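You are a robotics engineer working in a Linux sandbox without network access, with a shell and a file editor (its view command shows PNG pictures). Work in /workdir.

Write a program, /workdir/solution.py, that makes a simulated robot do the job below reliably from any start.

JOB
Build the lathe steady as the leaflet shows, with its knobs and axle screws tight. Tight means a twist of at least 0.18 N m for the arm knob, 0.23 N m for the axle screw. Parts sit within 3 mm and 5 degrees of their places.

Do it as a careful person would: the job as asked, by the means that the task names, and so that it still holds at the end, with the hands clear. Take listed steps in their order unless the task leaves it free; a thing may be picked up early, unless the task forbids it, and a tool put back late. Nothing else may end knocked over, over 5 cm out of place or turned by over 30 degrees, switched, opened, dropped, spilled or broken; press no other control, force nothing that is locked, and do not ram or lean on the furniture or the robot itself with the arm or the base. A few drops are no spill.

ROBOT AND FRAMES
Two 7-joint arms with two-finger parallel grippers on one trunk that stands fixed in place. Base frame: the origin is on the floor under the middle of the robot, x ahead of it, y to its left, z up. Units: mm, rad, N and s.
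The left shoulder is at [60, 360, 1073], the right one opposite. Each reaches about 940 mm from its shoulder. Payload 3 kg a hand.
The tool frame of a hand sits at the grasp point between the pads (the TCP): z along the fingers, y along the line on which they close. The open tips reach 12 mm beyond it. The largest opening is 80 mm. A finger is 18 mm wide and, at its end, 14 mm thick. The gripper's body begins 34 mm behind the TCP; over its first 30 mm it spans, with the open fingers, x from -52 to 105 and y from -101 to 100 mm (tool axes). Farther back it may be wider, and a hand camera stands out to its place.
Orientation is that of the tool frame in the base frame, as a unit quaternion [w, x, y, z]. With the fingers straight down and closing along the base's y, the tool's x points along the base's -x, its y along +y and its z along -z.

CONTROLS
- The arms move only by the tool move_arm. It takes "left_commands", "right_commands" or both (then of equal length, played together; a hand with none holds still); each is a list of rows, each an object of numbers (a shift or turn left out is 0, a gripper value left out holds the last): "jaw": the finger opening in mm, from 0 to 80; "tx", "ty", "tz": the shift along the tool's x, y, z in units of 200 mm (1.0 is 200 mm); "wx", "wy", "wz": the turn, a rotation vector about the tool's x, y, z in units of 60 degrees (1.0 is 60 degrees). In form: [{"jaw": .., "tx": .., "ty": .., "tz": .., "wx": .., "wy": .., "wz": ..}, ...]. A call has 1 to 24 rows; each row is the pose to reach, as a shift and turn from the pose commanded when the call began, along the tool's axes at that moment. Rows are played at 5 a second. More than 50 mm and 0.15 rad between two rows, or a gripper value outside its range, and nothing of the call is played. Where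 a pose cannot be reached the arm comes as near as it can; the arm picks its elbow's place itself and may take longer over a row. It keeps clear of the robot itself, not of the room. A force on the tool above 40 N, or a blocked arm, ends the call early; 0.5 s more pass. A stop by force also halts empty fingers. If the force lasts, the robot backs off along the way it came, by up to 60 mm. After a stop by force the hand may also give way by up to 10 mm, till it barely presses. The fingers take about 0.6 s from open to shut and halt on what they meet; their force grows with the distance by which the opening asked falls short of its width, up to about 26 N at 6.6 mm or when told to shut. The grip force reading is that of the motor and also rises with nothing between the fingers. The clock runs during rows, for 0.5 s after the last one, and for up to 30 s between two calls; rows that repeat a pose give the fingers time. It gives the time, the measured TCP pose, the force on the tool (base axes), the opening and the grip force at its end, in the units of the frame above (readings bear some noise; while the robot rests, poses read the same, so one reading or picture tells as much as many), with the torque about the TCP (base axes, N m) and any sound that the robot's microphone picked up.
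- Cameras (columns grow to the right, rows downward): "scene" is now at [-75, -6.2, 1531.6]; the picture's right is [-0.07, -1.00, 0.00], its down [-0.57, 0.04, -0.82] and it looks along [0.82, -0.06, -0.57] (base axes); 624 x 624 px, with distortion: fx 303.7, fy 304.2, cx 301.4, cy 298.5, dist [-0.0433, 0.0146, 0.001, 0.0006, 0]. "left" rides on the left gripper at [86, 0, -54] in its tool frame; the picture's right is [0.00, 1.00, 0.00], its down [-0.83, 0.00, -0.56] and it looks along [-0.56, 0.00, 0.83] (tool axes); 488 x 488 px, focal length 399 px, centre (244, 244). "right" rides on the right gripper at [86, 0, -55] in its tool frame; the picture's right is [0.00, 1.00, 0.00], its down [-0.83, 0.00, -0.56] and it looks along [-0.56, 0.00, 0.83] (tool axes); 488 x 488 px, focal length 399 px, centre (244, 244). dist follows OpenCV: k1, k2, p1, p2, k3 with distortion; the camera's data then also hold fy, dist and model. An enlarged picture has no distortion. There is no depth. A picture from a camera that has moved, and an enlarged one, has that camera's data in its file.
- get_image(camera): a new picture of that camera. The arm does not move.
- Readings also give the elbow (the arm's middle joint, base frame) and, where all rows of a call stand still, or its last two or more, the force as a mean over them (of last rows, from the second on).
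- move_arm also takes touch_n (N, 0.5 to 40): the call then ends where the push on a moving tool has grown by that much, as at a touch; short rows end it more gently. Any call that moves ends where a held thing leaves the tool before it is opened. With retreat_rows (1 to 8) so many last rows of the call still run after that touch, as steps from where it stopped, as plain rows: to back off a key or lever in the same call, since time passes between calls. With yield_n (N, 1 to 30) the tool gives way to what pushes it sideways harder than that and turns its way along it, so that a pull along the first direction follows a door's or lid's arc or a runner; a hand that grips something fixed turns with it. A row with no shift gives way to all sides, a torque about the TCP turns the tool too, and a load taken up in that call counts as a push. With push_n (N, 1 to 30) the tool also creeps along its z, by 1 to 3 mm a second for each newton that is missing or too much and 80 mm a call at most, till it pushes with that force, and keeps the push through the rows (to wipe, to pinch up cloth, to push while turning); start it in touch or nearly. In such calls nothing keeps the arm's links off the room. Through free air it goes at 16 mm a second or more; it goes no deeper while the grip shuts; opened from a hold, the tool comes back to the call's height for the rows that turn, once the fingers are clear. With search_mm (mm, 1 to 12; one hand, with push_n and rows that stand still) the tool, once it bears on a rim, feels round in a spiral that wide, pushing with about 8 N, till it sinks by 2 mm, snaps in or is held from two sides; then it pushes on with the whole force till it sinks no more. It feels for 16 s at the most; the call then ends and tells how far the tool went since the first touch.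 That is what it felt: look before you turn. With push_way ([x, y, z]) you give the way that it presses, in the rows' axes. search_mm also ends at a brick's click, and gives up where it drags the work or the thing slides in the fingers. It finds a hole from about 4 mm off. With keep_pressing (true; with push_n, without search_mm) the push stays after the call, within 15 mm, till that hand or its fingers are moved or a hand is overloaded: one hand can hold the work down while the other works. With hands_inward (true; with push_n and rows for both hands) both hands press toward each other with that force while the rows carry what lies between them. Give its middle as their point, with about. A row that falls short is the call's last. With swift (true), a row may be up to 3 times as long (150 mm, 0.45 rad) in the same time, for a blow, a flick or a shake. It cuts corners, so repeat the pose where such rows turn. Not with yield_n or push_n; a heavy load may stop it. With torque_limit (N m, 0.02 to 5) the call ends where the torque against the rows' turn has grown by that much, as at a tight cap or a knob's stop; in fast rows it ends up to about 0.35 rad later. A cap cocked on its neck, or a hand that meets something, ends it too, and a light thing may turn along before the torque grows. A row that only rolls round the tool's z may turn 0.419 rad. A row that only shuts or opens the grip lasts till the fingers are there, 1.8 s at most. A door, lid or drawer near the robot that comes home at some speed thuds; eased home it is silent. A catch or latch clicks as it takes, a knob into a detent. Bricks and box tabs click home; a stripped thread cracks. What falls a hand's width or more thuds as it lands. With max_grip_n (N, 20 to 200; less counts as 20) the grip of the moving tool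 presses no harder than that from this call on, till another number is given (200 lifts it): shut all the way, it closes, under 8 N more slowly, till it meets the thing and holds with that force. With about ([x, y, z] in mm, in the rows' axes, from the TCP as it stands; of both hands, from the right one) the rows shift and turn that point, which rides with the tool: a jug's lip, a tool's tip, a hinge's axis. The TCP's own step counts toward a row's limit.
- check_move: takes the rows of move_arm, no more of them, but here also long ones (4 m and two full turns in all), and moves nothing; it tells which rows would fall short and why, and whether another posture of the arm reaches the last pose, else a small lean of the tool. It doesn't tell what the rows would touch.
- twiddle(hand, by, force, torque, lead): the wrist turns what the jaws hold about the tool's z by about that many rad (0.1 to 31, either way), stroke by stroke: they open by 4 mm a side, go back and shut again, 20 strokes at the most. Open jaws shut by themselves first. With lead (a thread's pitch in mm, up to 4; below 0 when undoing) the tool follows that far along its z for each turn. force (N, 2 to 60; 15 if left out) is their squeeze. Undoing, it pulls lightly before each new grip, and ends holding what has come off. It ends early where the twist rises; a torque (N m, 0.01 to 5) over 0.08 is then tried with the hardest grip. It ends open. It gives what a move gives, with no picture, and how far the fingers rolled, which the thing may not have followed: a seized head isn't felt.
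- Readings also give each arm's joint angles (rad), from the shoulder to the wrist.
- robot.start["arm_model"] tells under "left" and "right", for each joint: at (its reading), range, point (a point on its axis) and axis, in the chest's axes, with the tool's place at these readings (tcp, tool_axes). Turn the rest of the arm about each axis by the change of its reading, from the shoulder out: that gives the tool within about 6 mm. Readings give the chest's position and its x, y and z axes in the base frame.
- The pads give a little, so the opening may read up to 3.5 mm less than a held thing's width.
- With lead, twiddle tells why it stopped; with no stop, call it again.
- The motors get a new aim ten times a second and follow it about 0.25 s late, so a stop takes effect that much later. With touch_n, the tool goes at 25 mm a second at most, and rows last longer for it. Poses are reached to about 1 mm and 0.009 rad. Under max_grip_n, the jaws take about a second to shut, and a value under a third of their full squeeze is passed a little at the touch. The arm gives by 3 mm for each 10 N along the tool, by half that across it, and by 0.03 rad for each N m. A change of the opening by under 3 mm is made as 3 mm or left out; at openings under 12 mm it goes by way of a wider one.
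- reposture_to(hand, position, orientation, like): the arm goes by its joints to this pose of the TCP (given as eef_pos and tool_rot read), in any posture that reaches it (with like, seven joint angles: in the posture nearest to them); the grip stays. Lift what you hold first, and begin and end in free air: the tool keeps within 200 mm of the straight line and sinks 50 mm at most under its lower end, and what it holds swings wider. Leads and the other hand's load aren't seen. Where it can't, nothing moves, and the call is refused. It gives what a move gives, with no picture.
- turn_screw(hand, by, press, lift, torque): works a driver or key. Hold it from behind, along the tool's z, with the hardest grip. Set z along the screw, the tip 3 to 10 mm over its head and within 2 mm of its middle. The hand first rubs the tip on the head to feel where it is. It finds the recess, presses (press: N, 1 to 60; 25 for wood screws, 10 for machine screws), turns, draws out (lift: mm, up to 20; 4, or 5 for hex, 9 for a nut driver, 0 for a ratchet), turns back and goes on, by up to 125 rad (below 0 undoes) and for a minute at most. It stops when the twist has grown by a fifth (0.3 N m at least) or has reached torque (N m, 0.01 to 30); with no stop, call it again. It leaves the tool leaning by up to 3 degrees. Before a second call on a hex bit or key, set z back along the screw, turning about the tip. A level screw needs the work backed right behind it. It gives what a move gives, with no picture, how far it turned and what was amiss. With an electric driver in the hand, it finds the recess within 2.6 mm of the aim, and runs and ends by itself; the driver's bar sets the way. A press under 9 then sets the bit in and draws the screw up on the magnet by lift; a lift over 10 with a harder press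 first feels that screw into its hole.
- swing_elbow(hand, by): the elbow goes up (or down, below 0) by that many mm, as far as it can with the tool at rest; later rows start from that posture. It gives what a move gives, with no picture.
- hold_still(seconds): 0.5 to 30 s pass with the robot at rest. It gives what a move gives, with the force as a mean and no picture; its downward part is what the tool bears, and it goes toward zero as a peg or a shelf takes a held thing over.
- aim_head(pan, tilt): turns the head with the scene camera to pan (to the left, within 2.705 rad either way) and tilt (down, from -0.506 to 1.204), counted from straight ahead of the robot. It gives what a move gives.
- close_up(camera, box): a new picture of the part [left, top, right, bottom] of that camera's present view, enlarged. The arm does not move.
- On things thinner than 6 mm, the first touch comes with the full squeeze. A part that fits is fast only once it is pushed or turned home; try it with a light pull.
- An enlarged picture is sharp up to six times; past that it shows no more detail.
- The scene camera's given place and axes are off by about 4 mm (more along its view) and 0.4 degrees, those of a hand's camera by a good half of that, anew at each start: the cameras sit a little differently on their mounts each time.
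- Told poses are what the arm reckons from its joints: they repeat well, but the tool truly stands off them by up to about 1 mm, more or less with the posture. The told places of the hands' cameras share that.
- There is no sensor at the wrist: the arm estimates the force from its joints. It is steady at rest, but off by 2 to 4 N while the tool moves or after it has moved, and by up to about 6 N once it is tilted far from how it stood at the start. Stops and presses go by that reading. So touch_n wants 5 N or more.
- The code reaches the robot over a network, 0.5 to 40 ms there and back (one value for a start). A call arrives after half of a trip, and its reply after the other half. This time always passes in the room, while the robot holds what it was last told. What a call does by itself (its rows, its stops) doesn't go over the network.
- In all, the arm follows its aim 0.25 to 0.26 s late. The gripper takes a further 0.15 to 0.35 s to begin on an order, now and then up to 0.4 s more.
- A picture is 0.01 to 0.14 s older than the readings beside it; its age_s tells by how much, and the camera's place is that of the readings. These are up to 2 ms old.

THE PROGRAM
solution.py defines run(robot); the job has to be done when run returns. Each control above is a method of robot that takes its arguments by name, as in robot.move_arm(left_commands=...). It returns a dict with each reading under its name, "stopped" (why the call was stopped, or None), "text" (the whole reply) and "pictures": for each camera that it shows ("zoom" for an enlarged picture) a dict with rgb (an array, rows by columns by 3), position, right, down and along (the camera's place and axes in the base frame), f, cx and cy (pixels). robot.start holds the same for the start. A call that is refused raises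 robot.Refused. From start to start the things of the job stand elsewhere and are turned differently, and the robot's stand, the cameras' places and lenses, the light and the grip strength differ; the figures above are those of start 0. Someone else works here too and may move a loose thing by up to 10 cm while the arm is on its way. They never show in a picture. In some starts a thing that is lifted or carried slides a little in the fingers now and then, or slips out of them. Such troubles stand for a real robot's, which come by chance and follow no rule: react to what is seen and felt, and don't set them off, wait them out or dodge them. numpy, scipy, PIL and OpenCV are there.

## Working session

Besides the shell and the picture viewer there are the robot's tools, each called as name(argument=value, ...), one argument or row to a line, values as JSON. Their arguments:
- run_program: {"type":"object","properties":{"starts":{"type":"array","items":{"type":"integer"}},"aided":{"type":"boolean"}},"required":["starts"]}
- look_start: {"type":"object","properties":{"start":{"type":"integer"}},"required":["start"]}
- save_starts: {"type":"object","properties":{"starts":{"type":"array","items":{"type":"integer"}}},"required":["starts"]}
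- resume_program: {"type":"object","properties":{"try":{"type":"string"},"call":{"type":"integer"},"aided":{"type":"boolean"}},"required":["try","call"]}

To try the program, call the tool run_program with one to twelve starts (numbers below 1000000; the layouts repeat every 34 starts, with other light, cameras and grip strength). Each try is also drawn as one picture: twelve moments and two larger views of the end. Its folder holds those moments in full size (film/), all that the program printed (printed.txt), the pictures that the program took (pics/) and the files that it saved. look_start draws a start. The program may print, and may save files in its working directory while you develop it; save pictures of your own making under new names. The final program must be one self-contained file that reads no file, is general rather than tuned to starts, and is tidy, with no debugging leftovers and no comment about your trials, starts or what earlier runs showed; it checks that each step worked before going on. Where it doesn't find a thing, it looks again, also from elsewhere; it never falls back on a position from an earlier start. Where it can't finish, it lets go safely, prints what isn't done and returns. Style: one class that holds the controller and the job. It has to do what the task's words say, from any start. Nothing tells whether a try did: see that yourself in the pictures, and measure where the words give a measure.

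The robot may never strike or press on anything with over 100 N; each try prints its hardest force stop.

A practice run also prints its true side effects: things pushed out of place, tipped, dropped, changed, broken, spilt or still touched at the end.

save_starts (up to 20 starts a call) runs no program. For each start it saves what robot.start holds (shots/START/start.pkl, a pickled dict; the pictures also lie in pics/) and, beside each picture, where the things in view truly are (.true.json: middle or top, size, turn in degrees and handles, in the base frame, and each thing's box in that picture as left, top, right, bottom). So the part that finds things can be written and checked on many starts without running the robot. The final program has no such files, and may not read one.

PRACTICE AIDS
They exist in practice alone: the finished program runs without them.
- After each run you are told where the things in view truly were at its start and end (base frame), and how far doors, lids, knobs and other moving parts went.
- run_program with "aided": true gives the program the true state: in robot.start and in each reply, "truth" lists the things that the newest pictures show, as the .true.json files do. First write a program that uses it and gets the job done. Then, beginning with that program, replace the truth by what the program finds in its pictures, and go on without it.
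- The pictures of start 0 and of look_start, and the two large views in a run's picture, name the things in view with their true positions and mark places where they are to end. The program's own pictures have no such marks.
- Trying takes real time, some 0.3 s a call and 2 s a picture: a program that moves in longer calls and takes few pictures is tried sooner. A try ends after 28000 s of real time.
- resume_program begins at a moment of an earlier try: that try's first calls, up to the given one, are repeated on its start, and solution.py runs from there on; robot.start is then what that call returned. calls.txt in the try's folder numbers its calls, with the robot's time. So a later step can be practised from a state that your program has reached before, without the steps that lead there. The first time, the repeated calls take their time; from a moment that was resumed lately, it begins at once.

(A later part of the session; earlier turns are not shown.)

```bash
cd /workdir && sed -n 520,1041p src/g_ctrl.py | head -300
```

```text
        if not picks:
            return None

        def rank(middles):
            spans = [np.min([np.hypot(*(middles - SHOULDERS[hand])[:, :2].T) for hand in group], 0) for group in (picks, hands)]
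            return (sum(np.where(span < reach, (np.maximum(span - 620, 0) / 180) ** 2, np.inf) for span in spans)
                    + np.linalg.norm(middles - centre_of(thing), axis=1) / 400
                    + 2.0 * (apply(inverse(self.board), middles)[:, 0] < -150))

        ample, taken = margins(widen(heights, 2)), build_up(heights, [*keep_out, *self.reserved(self.ring)])
        for tilt in tilts:
            plan = plan_setting_down(thing.kind, picks, resting_places(thing.kind, tilt, self.board, taken, rank), room, self.bias,
                                     lambda rest: sequel(Bag(kind=thing.kind, pose=rest), ample))
            if plan:
                return changed(plan, thing=thing, index=None)
        return None

    def reserved(self, ring):
        """The room in which a loose part would be hemmed in by the finished steady."""
        return [placed(ring, solid) for solid in STEADY_ROOM]

    def plan_clearing(self, thing, keep_out):
        """A plan that takes a thing out of some solids."""
        plans = (self.plan_detour(thing, REST_TILTS[thing.kind], lambda *_: 0.0, keep_out=keep_out, pinch=pinch)
                 for pinch in (False, True))
        return next(filter(None, plans), None)

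    def plans_to_free(self, thing):
        """Plans for a thing that cannot be gripped: its neighbours are moved away, or it is pinched or pushed out of its corner."""
        def distance(other):
            return np.linalg.norm(centre_of(other) - centre_of(thing))

        room, choices = margins(self.heights(thing)), grips(thing.kind)
        neighbours = sorted((other for other in self.loose if 0 < distance(other) < 130), key=distance)
        clearings = (self.plan_clearing(other, [cylinder(130, 0, 2000, centre_of(thing)[:2])]) for other in neighbours)
        if self.pick_cost(thing, choices, margins(self.heights(*self.loose))) < self.pick_cost(thing, choices, room):
            yield from clearings
        yield self.plan_detour(thing, REST_TILTS[thing.kind], lambda moved, room: self.pick_cost(moved, choices, room), pinch=True)
        push = plan_push(thing, room, self.bias, lambda frame: self.pick_cost(Bag(kind=thing.kind, pose=frame), choices, room))
        yield push and Bag(thing=thing, push=push, index=None)
        yield from clearings

    def plans(self, kind):
        """Moves toward mounting a part, the most direct first: to its seat `index` or, with none, to a better place."""
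        things, room = [thing for thing in self.loose if thing.kind == kind], margins(self.heights())
        goals = {index: {hand: stances(hand, twins(kind, self.ring @ seat_of(kind, index, self.fitted)), grips(kind, True),
                                       room, None, self.bias) for hand in HANDS}
                 for index in range(COUNTS[kind]) if (kind, index) not in self.fitted}
        hands = [hand for hand in HANDS if any(goal[hand] for goal in goals.values())]
        if not hands:
            raise RuntimeError(f"the seat of the {kind} is out of reach")
        options, rooms = {index: [] for index in goals}, [margins(self.heights(thing)) for thing in things]
        for (thing, room), (index, goal) in product(zip(things, rooms), goals.items()):
            plan = self.plan_direct(thing, [goal], room)
            options[index] += [changed(plan, thing=thing, index=index)] if plan else []
        yield cheapest(min(filter(None, options.values()), key=len, default=[]))

        def mounting(thing, room):
            return getattr(self.plan_direct(thing, goals.values(), room), "cost", np.inf)

        def handing_over(thing, room):
            return self.pick_cost(thing, grips(kind), room, hands)

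        def standing_up(thing, room):
            return self.pick_cost(thing, [grip for grip in grips(kind) if grip.across and -64 < grip.family[0] <= 0], room, hands)

        yield cheapest(filter(None, [self.plan_detour(thing, REST_TILTS[kind][:1], mounting, hands) for thing in things]))
        for thing, room in zip(things, rooms):
            if handing_over(thing, room) == np.inf:
                yield self.plan_detour(thing, REST_TILTS[kind][:1], handing_over, hands, 900)
            if kind in ("axle", "knob"):
                yield self.plan_detour(thing, [99 if kind == "axle" else 90], standing_up, hands)
        for thing in things:
            yield from self.plans_to_free(thing)

    def plan(self, kind):
        plan = next(filter(None, self.plans(kind)), None)
        if not plan:
            raise RuntimeError(f"no {kind} can be taken as it lies")
        return plan

    # ------------------------------------------------------------ mounting

    def add(self, kind):
        """Mounts one more part of a kind."""
        for _ in range(10):
            self.place_ring()
            self.search_for(kind)
            plan = self.plan(kind)
            if plan.index is None:
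                self.shift(plan)
            elif self.pick(plan.thing, plan.pick):
                self.mount(plan.index, plan.put)
                return
        raise RuntimeError(f"no {kind} could be brought to its seat")

    def mount(self, index, stance):
        """Puts the held part on its seat, lets go and checks it."""
        held, self.attempt = self.held, stance.tool
        hand, kind, rise = held.hand, held.kind, max(stance.grip.rise, THREAD_START.get(held.kind, 0.0))
        hover = shifted(stance.tool, UP * (HOLDS[kind].entry - stance.grip.rise + 35))
        if kind in BARS:  # a bar hides its own seat, which is therefore seen from one side
            hover = min((hover @ pose([0, side, 0]) for side in (55, -55)), key=lambda tool: posture(hand, tool)[0])
        for _ in range(3):
            self.travel(hand, hover)
            self.see_held()
            seat = self.seat_in(self.see_ring(hand), kind, index) @ seat_of(kind, index, self.fitted)
            frame = nearest_twin(kind, seat, stance.tool @ held.part)
            if self.insert(hand, shifted(frame, UP * rise) @ inverse(held.part), HOLDS[kind].entry - rise, kind):
                break
            self.withdraw(hand, hover[2, 3] - self.tool(hand)[2, 3])
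        else:
            raise RuntimeError(f"the {kind} would not go on its seat")
        if kind == "knob":
            self.stroke(hand, push_n=5)
        self.forget(held.thing)
        seat = shifted(seat_of(kind, index, self.fitted), UP * THREAD_START.get(kind, 0.0))
        self.fitted[kind, index] = nearest_twin(kind, seat, inverse(self.ring) @ self.tool(hand) @ held.part)
        self.unchecked = hand, kind, index
        self.release(stance.opening)
        self.confirm(*self.unchecked)

    def insert(self, hand, target, depth, kind):
        """Lowers the held part through the last `depth` mm of its way, feeling for the opening. Gives whether it is home."""
        stages = ((depth + 14, 12), (depth + 3, 4), (-0.5, 1.5))
        if kind == "screw":
            for offset in PECKS:
                aim = shifted(target, turn(UP * bearing(target[:3, 2])) @ [*offset, 0])
                if self.lower(hand, aim, 6.0, stages[any(offset):]) < depth - 4:
                    return True
                self.glide(hand, shifted(self.tool(hand), UP * 10), 5)
            return False
        height, push = self.lower(hand, target, 8.0, stages), 15 if kind == "foot" else 8
        enough = depth - 7 if kind in DISCS else 2.2
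        if max(2.2, depth - 3) < height < depth + 3:
            self.move(hand, [{}] * 3, push_n=push, search_mm=3)
        elif 1.2 < height < depth - 3 and (height > enough or kind not in DISCS):
            self.move(hand, [{"ty": side / 200, "wz": angle / 60} for side, angle in WIGGLE], push_n=push)
        home = (self.tool(hand) - target)[2, 3] < enough
        if kind == "arm" or height > 1.2 and kind in BARS + DISCS:  # fingertips that bear on the seat would catch as they open
            self.glide(hand, shifted(self.tool(hand), UP * 1.5))
        return home

    def confirm(self, hand, kind, index):
        """Looks, if need be from several sides, whether a part sits on its seat."""
        above = apply(self.ring @ self.fitted[kind, index], UP * (MODELS[kind].height + 60))
        there = np.linalg.norm(self.tool(hand)[:3, 3] - above) < 70 and self.see_seated(hand, kind, index)
        for yaw in deg([45, -45, 110, -110]):
            tool = tool_pose(above, bearing(above - SHOULDERS[hand]) + yaw)
            if not there and np.isfinite(strain(hand, tool)):
                self.travel(hand, tool, 70)
                there = self.see_seated(hand, kind, index)
        self.unchecked = None
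        if not there:
            del self.fitted[kind, index]
            self.snug.discard((kind, index))
            self.tight.discard((kind, index))
            raise RuntimeError(f"the {kind} does not sit on its seat")

    def grip_seated(self, kind, index, choices):
        """Closes a hand on a part that sits on the ring. Gives the stance."""
        thing = Bag(kind=kind, pose=self.ring @ self.fitted[kind, index])
        others = [other for other in self.steady() if not np.array_equal(other.pose, thing.pose)]
        room = margins(build_up(self.bench, solids_of(others + self.loose)))
        stance = cheapest(pick for picks in self.picks(thing, choices, room).values() for pick in picks.values())
        if not stance:
            raise RuntimeError(f"the {kind} on the ring is out of reach")
        self.travel(stance.hand, shifted(stance.tool, UP * HOVER), stance.opening)
        self.confirm(stance.hand, kind, index)
        frame = nearest_twin(kind, self.ring @ self.fitted[kind, index], stance.tool @ stance.grip.part)
        if np.linalg.norm((self.tool(stance.hand) - stance.tool)[:3, :3]) > 0.1:
            self.travel(stance.hand, shifted(stance.tool, UP * HOVER), stance.opening)
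        self.seize(thing, stance, frame @ stance.grip.tool)
        self.held = None
        return stance

    def slot_offset(self, index):
        """How far an arm stands along its slot from where it belongs."""
        return (inverse(seat_of("arm", index, {})) @ self.fitted["arm", index])[0, 3]

    def misplaced(self, index):
        """Whether an arm needs to be set right. More is put up with once it is clamped."""
        miss = np.linalg.norm((seat_of("axle", index, self.fitted) - seat_of("axle", index, {}))[:3, 3])
        clamped = ("knob", index) in self.tight
        return (abs(self.slot_offset(index)) > 1.5 and (miss > 2.6 or not clamped) and ("axle", index) not in self.fitted
                and self.resets.count((index, clamped)) < (2 if clamped else 5))

    def centre_arm(self, index):
        """Slides an arm along its slot till the stud is in the middle."""
        self.resets.append((index, False))
        stance = self.grip_seated("arm", index, grips("arm", True))
        way = -self.slot_offset(index) * (self.ring @ self.fitted["arm", index])[:3, 0]
        self.lower(stance.hand, shifted(self.tool(stance.hand), way), 8.0, ((2, 1), (0, 0.7)))
        self.fitted["arm", index] = seat_of("arm", index, self.fitted)
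        self.set_jaw(stance.hand, stance.opening)
        self.withdraw(stance.hand)
        self.confirm(stance.hand, "arm", index)

    # ------------------------------------------------------------ tightening

    def stroke(self, hand, step=0.4, **options):
        """Turns what a hand grips clockwise for as far as the wrist goes. Gives the reason if it was stopped."""
        angle = max(0.05, SIDES[hand] * (self.roll(hand) - ROLL_MIDDLE) + STROKE / 2)
        turns = np.linspace(0, angle, min(24, int(np.ceil(angle / step))) + 1)[1:]
        rows = [{"wz": float(a / deg(60)), "tz": float(PITCH * a / (2 * np.pi) / 200)} for a in turns]
        return self.move(hand, rows, **options)

    def wind_back(self, stance, spot):
        """Lets go, turns the wrist back by whole sixths of a turn and grips again with the tool at a spot."""
        hand = stance.hand
        self.set_jaw(hand, stance.opening)
        back = deg(60) * np.floor((ROLL_RANGE - 0.1 - SIDES[hand] * (self.roll(hand) - ROLL_MIDDLE)) / deg(60))
        yaw = attitude(self.tool(hand))[0]
        self.move(hand, [{"wz": float(-a / deg(60))} for a in np.linspace(0, back, int(back / 0.4) + 2)[1:]])
        self.glide(hand, tool_pose(spot, yaw + back))
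        self.set_jaw(hand, 0)

    def tighten_knob(self, index):
        """Runs a knob down in long strokes till the twist rises, then has it drawn tight."""
        seat = seat_of("knob", index, self.fitted)
        stance = self.grip_seated("knob", index, grips("knob", True)[:1])
        hand, rise, tight = stance.hand, (self.fitted["knob", index] - seat)[2, 3], False
        try:
            for _ in range(16):
                before = self.roll(hand)
                stopped = self.stroke(hand, 0.4 if rise > 2 else 0.25, torque_limit=0.26 if rise > 2 else 0.18)
                rise = max(0.0, rise - PITCH * abs(self.roll(hand) - before) / (2 * np.pi))
                if stopped:
                    reply = self.call("twiddle", hand=hand, by=0.8, torque=KNOB_TORQUE, lead=PITCH)
                    tight = "torque asked" in (reply["stopped"] or "")
                    if tight:
                        break
                self.wind_back(stance, apply(self.ring @ seat, stance.grip.tool[:3, 3] + UP * rise))
        finally:
            self.fitted["knob", index] = shifted(seat, UP * rise * (not tight))
            self.set_jaw(hand, stance.opening)
            self.withdraw(hand)
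        if not tight:
            raise RuntimeError("the knob did not draw tight")
        self.tight.add(("knob", index))
        self.confirm(hand, "knob", index)
        if (self.fitted["knob", index] - seat)[2, 3] > 2.5:
            self.tight.remove(("knob", index))
            raise RuntimeError("the knob is not down on its washer")

    def ease_knob(self, index):
        """Undoes a knob far enough to free its arm, unless the ring turns along with it."""
        self.resets.append((index, True))
        stance = self.grip_seated("knob", index, grips("knob", True)[:1])
        hand, before = stance.hand, bearing(self.ring[:3, 0])
        self.tight.remove(("knob", index))
        self.move(hand, [{"wz": -angle / 60} for angle in range(3, 25, 3)])
        self.see_ring(hand)
        if abs(wrap(bearing(self.ring[:3, 0]) - before)) < deg(10):
            self.move(hand, [{"wz": -angle / 60, "tz": -PITCH * angle / 360 / 200} for angle in range(12, 97, 12)])
        self.set_jaw(hand, stance.opening)
        self.withdraw(hand)
        self.confirm(hand, "knob", index)

    def start_screw(self, index):
        """Runs a screw in between the fingertips, leaving the tightening to the key."""
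        seat = seat_of("screw", index, self.fitted)
        stance = self.grip_seated("screw", index, [head_grip()])
        hand, rise, stops = stance.hand, THREAD_START["screw"], 0
        self.snug.add(("screw", index))
        for count in range(8):
            if count:
                self.wind_back(stance, apply(self.ring @ seat, stance.grip.tool[:3, 3] + UP * rise))
            before = self.roll(hand)
            stops = stops + 1 if self.stroke(hand, **({"torque_limit": 0.26} if count else {"push_n": 5})) else 0
            rise = max(0.0, rise - PITCH * abs(self.roll(hand) - before) / (2 * np.pi))
            if stops == 2 or rise < 0.3:
                break
        self.fitted["screw", index] = shifted(seat, UP * rise)
        self.set_jaw(hand, stance.opening)
        self.withdraw(hand)
        self.confirm(hand, "screw", index)

    def take_key(self):
        """Draws the key out of its block, with the fingers along its shaft."""
        hand, grip = "right", key_grip(self.key.pose)
        for look in (True, False):
            tool = within_reach(hand, self.key.pose, grip.part, KEY_GRIP, 5)
            if look:
                self.travel(hand, shifted(tool, -tool[:3, 2] * HOVER), 45)
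                self.see_key(hand)
        self.seize(self.key, Bag(hand=hand, grip=grip, opening=45), tool, -tool[:3, 2])
        self.key.stowed = False
        if self.withdraw(hand, 62, -tool[:3, 2]):
            raise RuntimeError("the key did not come out")

    def head_of(self, index, ring):
        return apply(ring @ self.fitted["screw", index], UP * MODELS["screw"].height)

    def tighten_screw(self, index):
        """Drives a screw home with the key."""
        if self.held is None:
            self.take_key()
        hand, seat = self.held.hand, seat_of("screw", index, self.fitted)
        for _ in range(6):
```

```bash
cd /workdir && sed -n 820,1041p src/g_ctrl.py
```

```text
            head = self.head_of(index, self.ring)
            yaw = bearing(head - SHOULDERS[hand]) + deg(45)
            self.travel(hand, tool_pose(head + UP * (KEY_GRIP + 35), yaw))
            self.see_held()
            if tilt_of(self.tool(hand) @ self.held.part) > deg(3):
                raise RuntimeError("the key has swung in the fingers")
            head = self.head_of(index, self.seat_in(self.see_ring(hand), "screw", index))
            tool = tool_pose(head, yaw)
            tool = shifted(tool, head - apply(tool, self.held.part[:3, 3]))
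            if self.lower(hand, shifted(tool, UP * 6), 6.0, ((14, 8), (0, 3))) > 3:
                raise RuntimeError("the key was stopped above the screw")
            reply = self.call("turn_screw", hand=hand, by=60.0, press=10.0, lift=5.0, torque=SCREW_TORQUE)
            rise = max(0.0, (self.fitted["screw", index] - seat)[2, 3] - PITCH * reply.get("turned", 0) / (2 * np.pi))
            self.fitted["screw", index] = shifted(seat, UP * rise)
            self.free_key(index)
            if "twist" in (reply["stopped"] or ""):
                self.tight.add(("screw", index))
                return
        raise RuntimeError("the screw did not draw tight")

    def free_key(self, index):
        """Eases the key out of a screw's socket, in which it jams unless it stands upright and free of twist."""
        held, level = self.held, self.head_of(index, self.ring)[2]
        key = self.tool(held.hand) @ held.part
        tip, straight = np.r_[key[:2, 3], min(key[2, 3], level - 3)], held.grip.part
        held.part = shifted(straight, (held.part - straight)[:3] @ [0, 0, KEY_GRIP, 1])
        for rounds in range(1, 4):
            upright = level_pose(tip, bearing(key[:3, 0]) + deg(3))
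            sways = [heading(row * np.pi / 3) * deg(0.8) * rounds + UP * deg(3) * np.sin(row * np.pi / 2) for row in range(18)]
            frames = [shifted(turned(upright, sway, tip), UP * 0.7 * row) for row, sway in enumerate(sways)]
            self.play(held.hand, [upright @ inverse(held.part)] * 2 + [frame @ inverse(held.part) for frame in frames])
            self.glide(held.hand, shifted(upright, UP * 30) @ inverse(held.part), 8, settle=2)
            found = self.sight_ring(held.hand)
            if found.match > 0.45 and np.linalg.norm((self.head_of(index, found.pose) - tip)[:2]) < 6:
                self.ring = found.pose
                return
            self.lower(held.hand, upright @ inverse(held.part), 6.0, ((8, 5), (0, 2)))
        self.withdraw(held.hand)

    def return_key(self):
        """Puts the key back into its block, turned as it was."""
        held, self.attempt = self.held, None
        hand, stood = held.hand, level_pose(self.key.pose[:3, 3], bearing(self.key.pose[:3, 0]))
        for _ in range(5):
            tool = within_reach(hand, stood, held.part, KEY_DEPTH, 2.5)
            up = (tool @ held.part)[:3, 2]
            self.travel(hand, shifted(tool, up * 75))
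            self.see_held()
            board = fit([self.look(hand)], MODELS["board"].layers[2:], self.board, [1, 1, 0, 0, 0, 0], 2).pose
            tool = within_reach(hand, pose(apply(board, KEY_BLOCK - UP * KEY_DEPTH), stood[:3, :3]), held.part, KEY_DEPTH, 2.5)
            up = (tool @ held.part)[:3, 2]
            height = self.lower(hand, tool, 7.0, ((55, 10), (44, 4), (34, 1.5), (0, 3)), up)
            if 8 < height < KEY_DEPTH + 4:
                feel = {"search_mm": 3} if height > KEY_DEPTH - 3 else {}
                self.move(hand, [{}] * (3 if feel else 12), push_n=8, push_way=(-up @ tool[:3, :3]).tolist(), **feel)
                height = (self.tool(hand) - tool)[:3, 3] @ up
            if height < 12:
                self.release(45, up)
                self.see_key(hand)
                return
            self.withdraw(hand, 62 - min(height, 45), up)
        raise RuntimeError("the key would not go into its block")

    def see_key(self, hand):
        """Corrects the key's pose in its block from where a hand is."""
        found = fit_key([self.look(hand)], self.board, self.key.pose)
        self.key.stowed = found.match > 0.3
        if not self.key.stowed:
            raise RuntimeError("the key is not in its block")
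        self.key.pose = found.pose

    # ------------------------------------------------------------ the job

    def standing_in(self, solids):
        """The loose parts that reach into some solids."""
        mask = build_up(np.zeros(MAP_SIZE, np.float32), solids)
        return [thing for thing in self.loose if height_at(mask, apply(thing.pose, MODELS[thing.kind].skin)).any()]

    def hemmed_in(self, ring):
        """The loose parts that would be hard to take beside the finished steady."""
        parts = [Bag(kind=kind, pose=ring @ seat_of(kind, index, {})) for kind in ORDER for index in range(COUNTS[kind])]
        room = margins(build_up(self.bench, solids_of([Bag(kind="ring", pose=ring), *parts])))
        return [thing for thing in self.standing_in(self.reserved(ring)) if self.pick_cost(thing, grips(thing.kind, True), room) > 8]

    def ring_goal(self):
        """The best pose for the ring, with the solids that it passes on the way there."""
        fixed, choices = build_up(self.bench, solids_of([self.key])), []
        for cost, goal in ring_places(self.ring, self.home, self.board)[:80]:
            lane = [placed(blend(self.ring, goal, share), solid) for share in (0, 0.33, 0.67, 1) for solid in RING_LANE]
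            if fixed[build_up(np.zeros(MAP_SIZE, np.float32), lane) > 0].max() < self.board[2, 3] + 1:
                choices.append(Bag(cost=cost + 0.7 * len(self.standing_in(lane)), goal=goal, lane=lane))
        if not choices:
            raise RuntimeError("the ring has no room to move")
        return cheapest(choices).goal, cheapest(choices).lane

    def place_ring(self):
        """Clears the room that the steady needs, and slides the ring a little if a seat is out of reach."""
        for _ in range(12):
            goal, lane = (self.ring, []) if ring_cost(self.ring, 798) < 99 else self.ring_goal()
            blockers = self.standing_in(lane) + (self.hemmed_in(goal) if len(self.fitted) < 2 else [])
            plan = next(filter(None, (self.plan_clearing(thing, lane + self.reserved(goal)) for thing in blockers)), None)
            if plan:
                self.shift(plan)
            elif not lane:
                return
            elif self.standing_in(lane):
                raise RuntimeError("a part is in the ring's way")
            else:
                self.slide_ring(goal)
        raise RuntimeError("the ring could not be brought within reach")

    def slide_ring(self, goal):
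        """Draws the ring over the mat to a pose, gripping it by its band."""
        def ways(hand, ring):
            _, *around = solids_of([*self.steady(ring), *self.loose, self.key])
            return stances(hand, ring[None], choices, margins(build_up(self.bench, around)), 0.0, self.bias)

        choices = ring_grips()
        plan = cheapest(plan for hand in HANDS for plan in pairings(ways(hand, self.ring), ways(hand, goal)))
        if not plan:
            raise RuntimeError("the ring cannot be gripped")
        stance, hand, self.attempt = plan.pick, plan.pick.hand, plan.pick.tool
        self.travel(hand, shifted(stance.tool, UP * HOVER), stance.opening)
        self.see_ring(hand)
        self.seize(Bag(kind="ring"), stance, self.ring @ stance.grip.tool)
        start, self.held = self.ring, None
        stopped = self.play(hand, [blend(start, goal, share) @ stance.grip.tool for share in np.linspace(0, 1, 16)[1:]], touch_n=25)
        end = self.tool(hand) @ stance.grip.part
        self.ring = level_pose(np.r_[end[:2, 3], start[2, 3]], bearing(end[:3, 0]))
        self.set_jaw(hand, stance.opening)
        self.withdraw(hand)
        self.see_ring(hand)
        if stopped:
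            raise RuntimeError("the ring met something")

    def regroup(self):
        """After a setback: frees the hands and looks again at the ring and at the place where it happened."""
        for hand in HANDS:
            if self.tool(hand)[2, 3] < BENCH_LEVEL + 150:
                self.withdraw(hand)
            self.untangle(hand)
        if self.table is None:
            return
        if self.held and self.held.kind == "key":
            self.return_key()
        elif self.held:
            self.set_down(self.held.origin)
        stations = self.review(self.ring, self.ring if self.attempt is None else self.attempt)
        found = fit(sum(stations, []), assembly(self.fitted), self.ring, [5, 5, 0, 0, 0, 0.05], 10, slack=SLACK)
        if found.match > 0.45:
            self.ring = found.pose
        else:
            self.seek_ring()
        if self.unchecked:
            self.confirm(*self.unchecked)
        self.take_stock(stations)

    def persist(self, step, *arguments):
        """Carries out a step, and tries again after a setback."""
        for _ in range(8):
            try:
                if self.unsure:
                    self.regroup()
                    self.unsure = False
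                return step(*arguments)
            except (*SETBACKS, self.robot.Refused) as setback:
                print("Setback:", setback)
                self.unsure = True
                self.flops += [] if self.attempt is None else [self.attempt]
        raise RuntimeError("too many setbacks")

    def next_step(self):
        """The first step of the leaflet that is still to do, with its arguments."""
        for kind, index in self.fitted:
            if kind == "arm" and self.misplaced(index):
                return (self.ease_knob if ("knob", index) in self.tight else self.centre_arm), index
            if kind == "knob" and (kind, index) not in self.tight:
                return self.tighten_knob, index
            if kind == "screw" and (kind, index) not in self.snug:
                return self.start_screw, index
        for kind in ORDER:
            if sum(key[0] == kind for key in self.fitted) < COUNTS[kind]:
                return self.add, kind
        for index in range(len(STUDS)):
            if ("screw", index) not in self.tight:
                return self.tighten_screw, index
        return (self.return_key,) if self.held else None

    def build(self):
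        self.persist(self.get_bearings)
        for _ in range(90):
            if self.next_step():
                self.persist(self.advance)

    def advance(self):
        if self.next_step():
            step, *arguments = self.next_step()
            step(*arguments)

    def wind_up(self):
        """Puts back what is still held and takes the hands away."""
        if self.held:
            self.persist(self.return_key if self.held.kind == "key" else self.regroup)
        for hand in HANDS:
            self.travel(hand, PARKED[hand], 80)

    def undone(self):
        wanted = [(kind, index) for kind in ORDER for index in range(COUNTS[kind])]
        return ([f"{kind} {index + 1} is not mounted" for kind, index in wanted if (kind, index) not in self.fitted]
                + [f"{kind} {index + 1} is not tight" for kind, index in self.fitted
                   if kind in THREAD_START and (kind, index) not in self.tight]
                + ["the key is not in its block"] * bool(self.key and not self.key.stowed))


def run(robot):
    builder = Builder(robot)
    for stage in (builder.build, builder.wind_up):
        try:
            stage()
        except (*SETBACKS, robot.Refused) as trouble:
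            print("Giving up:", trouble)
    print("Not done: " + "; ".join(builder.undone()) if builder.undone() else "The lathe steady is built.")
```

```bash
cd /workdir && cat src/b_models.py src/d_space.py devtail.py
```

```text
# ---------------------------------------------------------------- the parts

RING_TOP, STUD_TOP, STUD_RADIUS, SLOT, HOLE = 18.0, 46.0, 104.0, 17.0, -45.0
STUDS = deg([0, 120, 240])
BOARD_TOP, KEY_BLOCK = 9.0, np.array([110.0, -290.0, 45.0])


def rounded(length, width, low, high, radius):
    cuts = np.array([[0, 1, 1], [1, 0, 1], [1, 1, 0], [0.42, 0.42, 0.42]]) * radius
    cloud = np.vstack([block(length - 2 * x, width - 2 * y, low + z, high - z).cloud for x, y, z in cuts])
    return changed(block(length, width, low, high), cloud=cloud)


def cone(narrow, wide, low, high):
    return changed(cylinder(wide, low, high), cloud=np.vstack([circle(narrow, low), circle(wide, high)]))


def opening(radius, z, centre=(0, 0), facing=UP):
    return circle(radius, z, centre), facing


def model(*layers, height):
    solids = [solid for part in layers for solid in part.solids]
    return Bag(layers=layers, solids=solids, height=height, middle=UP * height / 2,
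               skin=np.vstack([skin(solid) for solid in solids]))


MODELS = {
    "board": model(
        layer(block(305, 795, -0.1, 0), dark=True),
        layer(block(160, 24, 0, 12, (-50, -292)), block(160, 24, 0, 28, (-50, -355)),
              marks=[opening(radius, z, (x, y)) for x in (-115, -50, 15)
                     for radius, z, y in ((5.4, 12, -292), (3.3, 28, -355))]),
        layer(block(36, 40, 0, KEY_BLOCK[2], KEY_BLOCK[:2]), marks=[opening(3.8, KEY_BLOCK[2], KEY_BLOCK[:2])]),
        height=0),
    "ring": model(
        layer(changed(cylinder(125, 0, RING_TOP), bore=66), block(60, 140, 0, RING_TOP, (-120, 0)),
              marks=[(circle(67.5, RING_TOP, corners=64), UP)]),
        layer(*[block(44, 6.5, RING_TOP, RING_TOP + 3.6, (heading(a) * 96.6 + heading(a + np.pi / 2) * side)[:2], a)
                for a in STUDS for side in (-18, 18)], dark=True),
        layer(*[cylinder(3, RING_TOP, STUD_TOP, heading(a)[:2] * STUD_RADIUS, 0.8) for a in STUDS],
              *[cylinder(4, RING_TOP, RING_TOP + 16, (-134, y), 0.9) for y in (-40, 40)]),
        height=36),
    "foot": model(
        layer(block(120, 28, 0, 30), marks=[opening(4.3, z, (x, 0), UP * np.sign(z - 1))
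                                            for x in (-40, 40) for z in (0, 30)]),
        height=30),
    "arm": model(
        layer(block(118, 28, 0, 12), marks=[opening(5.3, 12, (HOLE, 0)), (rectangle(23, 6.9, 12, (SLOT, 0)), UP)]),
        height=12),
    "washer": model(
        layer(cylinder(13, 0, 9, chamfer=0.5), marks=[opening(3.4, 8.6), opening(3.4, 0.4, facing=-UP)]),
        height=9),
    "knob": model(
        layer(cylinder(7, 0, 9, chamfer=0.5)),
        layer(cylinder(12.7, 9, 22, chamfer=1),
              *[cylinder(4.4, 9, 22, heading(a)[:2] * 11.4, 1, 16) for a in deg(np.arange(0, 360, 60))], dark=True),
        height=22),
    "axle": model(
        layer(cylinder(5, 0, 6, chamfer=0.5), cylinder(9, 6, 11, chamfer=0.6), cylinder(6, 11, 30, chamfer=0.6),
              marks=[opening(3.1, 29.2)]),
        height=30),
    "wheel": model(
        layer(cylinder(19, 0.4, 17.6, chamfer=2, corners=28),
              marks=[opening(6.25, 17.5), opening(6.25, 0.5, facing=-UP)]),
        height=18),
    "screw": model(
        layer(cylinder(2.85, 0, 35.5, chamfer=0.9), cylinder(8.9, 35.5, 36.8), cylinder(4.8, 36.8, 42, chamfer=0.4),
              dark=True),
        height=42),
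    "key": model(
        layer(cylinder(2.5, 0, 76), dark=True),
        layer(cone(4.1, 7.9, 76, 92), rounded(75.5, 19.8, 92, 114, 3)),
        height=114),
}


# ---------------------------------------------------------------- reach

SHOULDERS = {"left": np.array([60.0, 360.0, 1073.0]), "right": np.array([60.0, -360.0, 1073.0])}
SIDES = {"left": 1, "right": -1}
UPPER_ARM, FOREARM, FOREARM_KINK, WRIST_OFFSET, HAND_LENGTH = 326.6, 392.8, 0.212, 88.0, 207.0
ROLL_MIDDLE, ROLL_RANGE = -0.785, 2.862


def posture(hand, frames):
    """Shoulder-to-wrist distance, wrist bend, last joint's angle and forearm twist for tool poses, with the elbow up."""
    axis = frames[..., :3, 2]
    back = frames[..., :3, 3] - HAND_LENGTH * axis - SHOULDERS[hand]
    forearm = units(back * [1, 1, 0])
    offset = 0.0
    for _ in range(6):
        offset = units(offset + units(forearm - (forearm * axis).sum(-1, keepdims=True) * axis))
        wrist = back - WRIST_OFFSET * offset
        stretch = np.linalg.norm(wrist, axis=-1, keepdims=True)
        corner = np.arccos(np.clip((stretch ** 2 + FOREARM ** 2 - UPPER_ARM ** 2) / (2 * stretch * FOREARM), -1, 1))
        pitch = np.arcsin(wrist[..., 2:] / stretch) - corner - FOREARM_KINK
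        forearm = np.cos(pitch) * units(wrist * [1, 1, 0]) + np.sin(pitch) * UP
    roll = np.arctan2(-(offset * frames[..., :3, 1]).sum(-1), -(offset * frames[..., :3, 0]).sum(-1))
    bend = np.arccos(np.clip((forearm * axis).sum(-1), -1, 1))
    twist = np.arccos((units(np.cross(UP, wrist)) * units(np.cross(forearm, axis))).sum(-1))
    return stretch[..., 0], bend, ROLL_MIDDLE + wrap(SIDES[hand] * roll - ROLL_MIDDLE), twist


def nearness(hand, frames):
    """How near tool poses come to each of the arm's four limits, from 0 when far off to 1 at the limit."""
    stretch, bend, roll, twist = posture(hand, frames)
    near = [(stretch - 685) / 33, (0.7 - bend) / 0.55, (np.abs(roll - ROLL_MIDDLE) - 2.3) / 0.4, (twist - 1.7) / 0.55]
    return np.maximum(np.stack(near, -1), 0)


def strain(hand, frames):
    """Cost of coming near the arm's limits; infinite beyond them."""
    near = nearness(hand, frames)
    return np.where(near.max(-1) > 1, np.inf, near ** 2 @ [2.2, 3.0, 1.0, 1.0])


def attitude(frame):
    """The yaw and the lean (as a level vector) that give this frame through tool_pose."""
    tilt = swing(-UP, frame[:3, 2])
    return bearing(-(turn(-tilt) @ frame[:3, 0])), np.cross(UP, tilt)


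def sweep(hand, start, end, roll):
    """Tool poses from start to end, four to a row, along which the last joint turns evenly from its angle `roll`.

    The lean changes evenly, early or late, and may dip on the way: whichever keeps the arm farthest from its limits.
    """
    leans, rolls = [attitude(frame)[1] for frame in (start, end)], posture(hand, np.array([start, end]))[2]
    rolls[0] = roll + wrap(rolls[0] - roll)

    def poses(shares, haste, dip):
        mixed, eased = np.c_[1 - shares, shares], haste * shares / (1 + (haste - 1) * shares)
        lean = np.c_[1 - eased, eased] @ leans * (1 - 4 * dip * eased * (1 - eased))[:, None]
        frames = np.tile(np.eye(4), (len(shares), 1, 1))
        frames[:, :3, 3] = mixed @ [start[:3, 3], end[:3, 3]]
        frames[:, :3, :3] = Rotation.from_rotvec(np.cross(lean, UP)).as_matrix() @ FINGERS_DOWN
        spins = SIDES[hand] * (posture(hand, frames)[2] - mixed @ rolls)
        frames[:, :3, :3] = frames[:, :3, :3] @ Rotation.from_rotvec(np.outer(spins, UP)).as_matrix()
        return frames

    def demerit(style):
        return (nearness(hand, poses(shares, *style)) ** 6).mean() + 0.001 * (abs(np.log(style[0])) + style[1])

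    shares = np.linspace(0, 1, 61)
    style = min(product((1, 2, 1 / 2, 5, 1 / 5, 12, 1 / 12), (0, 0.5, 1)), key=demerit)
    steps = np.diff(poses(shares, *style), axis=0)
    rows = np.maximum(np.linalg.norm(steps[:, :3, 3], axis=1) / 44, np.linalg.norm(steps[:, :3, :3], axis=(1, 2)) / 0.18)
    rows = np.r_[0, np.cumsum(rows + 1e-6)]
    return poses(np.interp(np.linspace(0, rows[-1], 4 * int(np.ceil(rows[-1])) + 1), rows, shares), *style)


# ---------------------------------------------------------------- free space

MAP_CORNER, MAP_SIZE = np.array([400, -900]), (800, 1700)
HAND_BOXES = (((-20, -100, -104), (20, 100, -34)), ((-52, -16, -80), (-31, 16, -42)),
              ((24, -14, -80), (70, 14, -62)), ((70, -15, -78), (103, 15, -44)))
HAND = np.vstack([*[shell(low, high, 13) for low, high in HAND_BOXES],
                  *[circle(44 if z > -150 else 58, z, corners=20) for z in range(-105, -280, -22)]])
HAND_CORNERS = np.vstack([shell(low, high, 999) for low, high in HAND_BOXES])


@cache
def fingers(inner, opening, spacing=3.6):
    """Points around the room that the fingers pass while they close from an opening to an inner width."""
    points = shell((-9, 0, -33), (9, 14 + (opening - inner) / 2, 12), spacing)
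    points = points[(points[:, 2] > 4) | (np.abs(points[:, 0]) > 8.9) & ((points[:, 1] == 0) | (points[:, 1] == points[:, 1].max()))]
    points[:, 1] += inner / 2 + (points[:, 1] > 0) * np.maximum(-8 - points[:, 2], 0) * 0.8
    return np.vstack([points, points * [1, -1, 1]])


def finger_blocks(opening):
    return [block(18.5, thick, low, high, (0, side * (opening + thick + 1) / 2))
            for side in (1, -1) for thick, low, high in ((14, -8, 12.5), (32, -34, -8))]


def build_up(heights, solids):
    """A copy of a height map with solids standing on it."""
    heights = heights.copy()
    for solid in solids:
        corners = solid.cloud[:, :2] - MAP_CORNER
        low = np.clip(corners.min(0).astype(int) - 2, 0, np.array(MAP_SIZE) - 1)
        high = np.clip(corners.max(0).astype(int) + 3, low + 1, MAP_SIZE)
        mask = np.zeros(high - low, np.uint8)
        paint(mask, (corners - low)[:, ::-1])
        if solid.bore:
            paint(mask, (apply(solid.frame, circle(solid.bore, 0))[:, :2] - MAP_CORNER - low)[:, ::-1], 0)
        patch = heights[low[0]:high[0], low[1]:high[1]]
        patch[mask > 0] = np.maximum(patch[mask > 0], solid.cloud[:, 2].max())
    return heights


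def widen(heights, margin):
    return cv2.dilate(heights, cv2.getStructuringElement(cv2.MORPH_ELLIPSE, (2 * margin + 1,) * 2))


def height_at(heights, points):
    cells = np.clip(np.rint(points[..., :2] - MAP_CORNER).astype(int), 0, np.array(MAP_SIZE) - 1)
    return heights[cells[..., 0], cells[..., 1]]


def headroom(heights, frames, points):
    """How far points that ride on frames stay above a height map."""
    world = points @ np.swapaxes(frames[..., :3, :3], -1, -2) + frames[..., None, :3, 3]
    return (world[..., 2] - height_at(heights, world)).min(-1)



# ======== development logging (not part of the final program)
import sys, time, traceback, pickle
LOG = open('log.txt', 'w')
np.set_printoptions(precision=2, suppress=True, linewidth=220)
DEV = Bag(depth=0, calls=0, b=None, truth={}, pics=0, t0=time.time())
def log(*a):
    t = DEV.b.state['t'] if DEV.b else 0
    print('%4d %6.1f %s' % (DEV.calls, t, ' ' * DEV.depth) + ' '.join(str(x) for x in a), file=LOG, flush=True)
def desc(F):
    return '%s tilt%.1f>%d yaw%.1f' % (F[:3, 3].round(1), np.degrees(tilt_of(F)), np.degrees(bearing(F[:3, 2])), np.degrees(bearing(F[:3, 0])))
def tdesc(F):
    yaw, lean = attitude(F)
    return '%s yaw%d lean%d>%d' % (F[:3, 3].round(1), np.degrees(yaw), np.degrees(np.linalg.norm(lean)), np.degrees(bearing(lean)))
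def short(x):
    if isinstance(x, np.ndarray) and x.shape == (4, 4): return tdesc(x) if x[2, 2] < -0.2 else desc(x)
    if isinstance(x, Bag):
        if hasattr(x, 'push'): return ('TOP ' if x.push.on_top else '') + 'PLAN PUSH cost %.1f | %s | %s %s -> %s' % (x.push.cost, short(x.thing), x.push.hand, tdesc(x.push.tool), x.push.end[:3, 3].round())
        if hasattr(x, 'pick'): return 'PLAN idx %s cost %.1f | %s | pick %s | put %s' % (getattr(x, 'index', '?'), x.cost, short(getattr(x, 'thing', '')), short(x.pick), short(x.put))
        if hasattr(x, 'grip') and hasattr(x, 'tool'): return '%s %s g%s%s open%d' % (x.hand, tdesc(x.tool), x.grip.family, x.grip.tool[:3, 3].round(1), x.opening)
        if hasattr(x, 'pose'): return '%s %s m%.2f' % (getattr(x, 'kind', ''), desc(x.pose), getattr(x, 'merit', 0))
        return ''
    if isinstance(x, float): return '%.2f' % x
    if isinstance(x, (list, tuple)): return ''
    return str(x) if isinstance(x, (str, int, bool, np.floating, np.bool_)) else ''
def traced(name, args=True, result=True):
    inner = getattr(Builder, name)
    def outer(self, *a, **k):
        DEV.b = self
        if args: log('>' + name, *[short(x) for x in a[:args if args is not True else None]])
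        DEV.depth += 1; t = time.process_time()
        try: r = inner(self, *a, **k)
        except Exception as e:
            if not getattr(e, 'told', 0): log('!!', name, repr(e), '' if type(e) is RuntimeError else traceback.format_exc()); e.told = 1
            raise
        finally: DEV.depth -= 1
        if result and r is not None: log('<' + name, short(r), '(%.0fs)' % (time.process_time() - t) if time.process_time() - t > 3 else '')
        return r
    setattr(Builder, name, outer)
for n in 'ease_knob centre_arm get_bearings slide_ring add regroup start_screw free_key tighten_knob tighten_screw take_key return_key wind_up seek_ring calibrate inspect'.split(): traced(n)
for n in 'pick set_down mount push'.split(): traced(n, 1 if n == 'mount' else 0)
traced('confirm', 0); traced('plan', 0); traced('plan_clearing', 0); traced('insert', 0)
_call = Builder.call
def call(self, control, **k):
    DEV.b = self
    try: r = _call(self, control, **k)
    except self.robot.Refused as e: log('REFUSED', control, e); raise
    DEV.calls += 1
    if r.get('truth'):
        DEV.truth = r['truth']
    hand = k.get('hand') or ('left' if 'left_commands' in k else 'right')
    if r['stopped'] or control in ('twiddle', 'turn_screw', 'swing_elbow', 'reposture_to') or 'search_mm' in k or 'push_n' in k:
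        extra = [l for l in r['text'].split('\n') if not l.startswith(('stopped', 'stops so', 't:', 'left_', 'right_', 'chest', 'head')) and 'joints allow' not in l and 'truth' not in l]
        log('*', control, {a: b for a, b in k.items() if 'commands' not in a and a != 'hand'}, tdesc(self.tool(hand)), 'F', r.get(hand + '_wrist_force'), 'Tz', r.get(hand + '_ft_torque', [0] * 3)[2], 'w', self.jaw(hand), str(r['stopped'])[:110], extra or '')
    return r
Builder.call = call
_lower = Builder.lower
def lower(self, hand, target, *a, **k):
    r = _lower(self, hand, target, *a, **k); e = inverse(target) @ self.tool(hand)
    log('lower', hand, 'off', (self.tool(hand) - target)[:3, 3], 'rot %.1f' % np.degrees(np.linalg.norm(turn_vector(e[:3, :3]))), 'F', self.state[hand + '_wrist_force'], 'str %d' % posture(hand, target)[0]); return r
Builder.lower = lower
_jaw = Builder.set_jaw
def set_jaw(self, hand, opening):
    _jaw(self, hand, opening)
    if opening == 0: log('shut', self.jaw(hand))
Builder.set_jaw = set_jaw
NAMES = {'steady foot': 'foot', 'slotted arm': 'arm', 'clamp washer': 'washer', 'brass axle': 'axle', 'steady wheel': 'wheel', 'arm knob': 'knob', 'axle screw': 'screw', 'steady ring': 'ring'}
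def overlay(shots, layers, F, tag, focus=None):
    s = shots[0]; im = np.ascontiguousarray(s.image.astype(np.uint8))
    for u in project(s, apply(F, outline(s, layers, F, 4, focus)[0])): im[int(u[1] + .5), int(u[0] + .5)] = (255, 0, 255)
    cv2.imwrite('f%04d_%s.jpg' % (DEV.calls, tag), im[..., ::-1], [cv2.IMWRITE_JPEG_QUALITY, 92])
_fit = fit
def fit(shots, layers, frame, *a, **k):
    r = _fit(shots, layers, frame, *a, **k); who = sys._getframe(1).f_code.co_name
    if who == '<genexpr>': who = sys._getframe(2).f_code.co_name
    if who == 'best_of': who = sys._getframe(3).f_code.co_name
    if who == 'see_arm': DEV.arm.append(r)
    who = who.replace('sight_ring', 'see_ring')
    if who in ('see_ring', 'see_held', 'seat_in', 'see_seated', 'regroup', 'fit_board', 'return_key', 'fit_key'):
        if who in ('see_ring', 'see_seated', 'see_held'): DEV.fits.append((r, frame, shots, layers)); return r
        log('fit', who, 'd', (r.pose - frame)[:3, 3], 'r', np.degrees(turn_vector(r.pose[:3, :3] @ frame[:3, :3].T)).round(1), 'match %.2f/%d' % (r.match, r.seen))
        if len(shots) == 1 and who != 'seat_in': overlay(shots, layers, r.pose, who)
    return r
DEV.fits = []
def summed(name):
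    inner = getattr(Builder, name)
    def outer(self, *a):
        res = None
        try: res = inner(self, *a); return res
        finally:
            if DEV.fits:
                F = DEV.fits[0][1]; r, _, shots, layers = max(DEV.fits, key=lambda f: f[0].match + 9 * (f[0].pose is getattr(res, 'pose', None) or self.held is not None and f[0].pose is self.held.part))
                log('fit', name, 'd', (r.pose - F)[:3, 3], 'r', np.degrees(turn_vector(r.pose[:3, :3] @ F[:3, :3].T)).round(1)[0 if name == 'see_held' else 2:], 'match %.2f/%d' % (r.match, r.seen), 'of', ' '.join('%d' % (100 * f[0].match) for f in DEV.fits) if len(DEV.fits) > 1 else '')
                overlay(shots, layers, r.pose, name); DEV.fits = []
    setattr(Builder, name, outer)
summed('sight_ring'); summed('see_seated'); summed('see_held')
def true_seats(b):
    T = DEV.truth.get('things', []) if isinstance(DEV.truth, dict) else DEV.truth
    ring = [t for t in T if isinstance(t, dict) and t.get('name') == 'steady ring']
    if not ring: return
    c = np.array(ring[0]['centre'][:2]) + 12.5 * b.ring[:2, 0]; R = level_pose([*c, b.ring[2, 3]], bearing(b.ring[:3, 0]))
    near = [(NAMES[t['name']], apply(inverse(R), t['centre'])) for t in T if t.get('name') in NAMES and t is not ring[0]]
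    log('TRUE ring d', c - b.ring[:2, 3], *['%s r%.1f a%.1f z%.0f;' % (k, np.hypot(*p[:2]), np.degrees(bearing(p)), p[2]) for k, p in near if np.hypot(*p[:2]) < 140 and k in ('arm', 'axle', 'knob', 'screw')])
_arm = Builder.see_arm
def see_arm(self, shot, index):
    r = _arm(self, shot, index); e = inverse(seat_of('arm', index, {})) @ self.fitted['arm', index]
    log('arm%d' % index, r, 'at', e[:2, 3], 'yaw %.1f' % np.degrees(bearing(e[:3, 0])), 'hole', apply(e, [HOLE, 0, 0])[:2] - [HOLE, 0], ' '.join('%.2f/%d' % (f.match, f.seen) for f in DEV.arm)); DEV.arm = []; true_seats(self)
    return r
Builder.see_arm = see_arm; DEV.arm = []
_examine = examine
def examine(kind, shots, frame, ground, reach):
    r = _examine(kind, shots, frame, ground, reach)
    if sys._getframe(1).f_code.co_name == 'recognise':
        log('seen', short(r), 'd', centre_of(r) - apply(frame, MODELS[kind].middle)); overlay(shots, MODELS[kind].layers, r.pose, 'pick')
    return r
_stock = Builder.take_stock
def take_stock(self, stations):
    r = _stock(self, stations); log('stock: ring', desc(self.ring), 'key', desc(self.key.pose), 'missing', {k: self.missing(k) for k in COUNTS if self.missing(k)})
    for k in COUNTS: log('   ', k, *['%s t%d m%.2f;' % (centre_of(t).round().astype(int), np.degrees(tilt_of(t.pose)), t.merit) for t in self.loose if t.kind == k])
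    return r
Builder.take_stock = take_stock
_persist = Builder.persist
def persist(self, step, *a):
    r = _persist(self, step, *a)
    state = {k: v for k, v in vars(self).items() if k not in ('robot', 'state', 'bench', 'table')}
    state['bench'] = self.bench.astype(np.float16) if not hasattr(DEV, 'saved') or DEV.saved is not self.bench else None; DEV.saved = self.bench
    pickle.dump(state, open('state%04d.pkl' % DEV.calls, 'wb'))
    return r
Builder.persist = persist
_run = run
def run(robot):
    try: _run(robot)
    except Exception: log(traceback.format_exc()); raise
    finally:
        log('END undone', DEV.b.undone(), 'real %.0f' % (time.time() - DEV.t0), 'cpu %.0f' % time.process_time())
```

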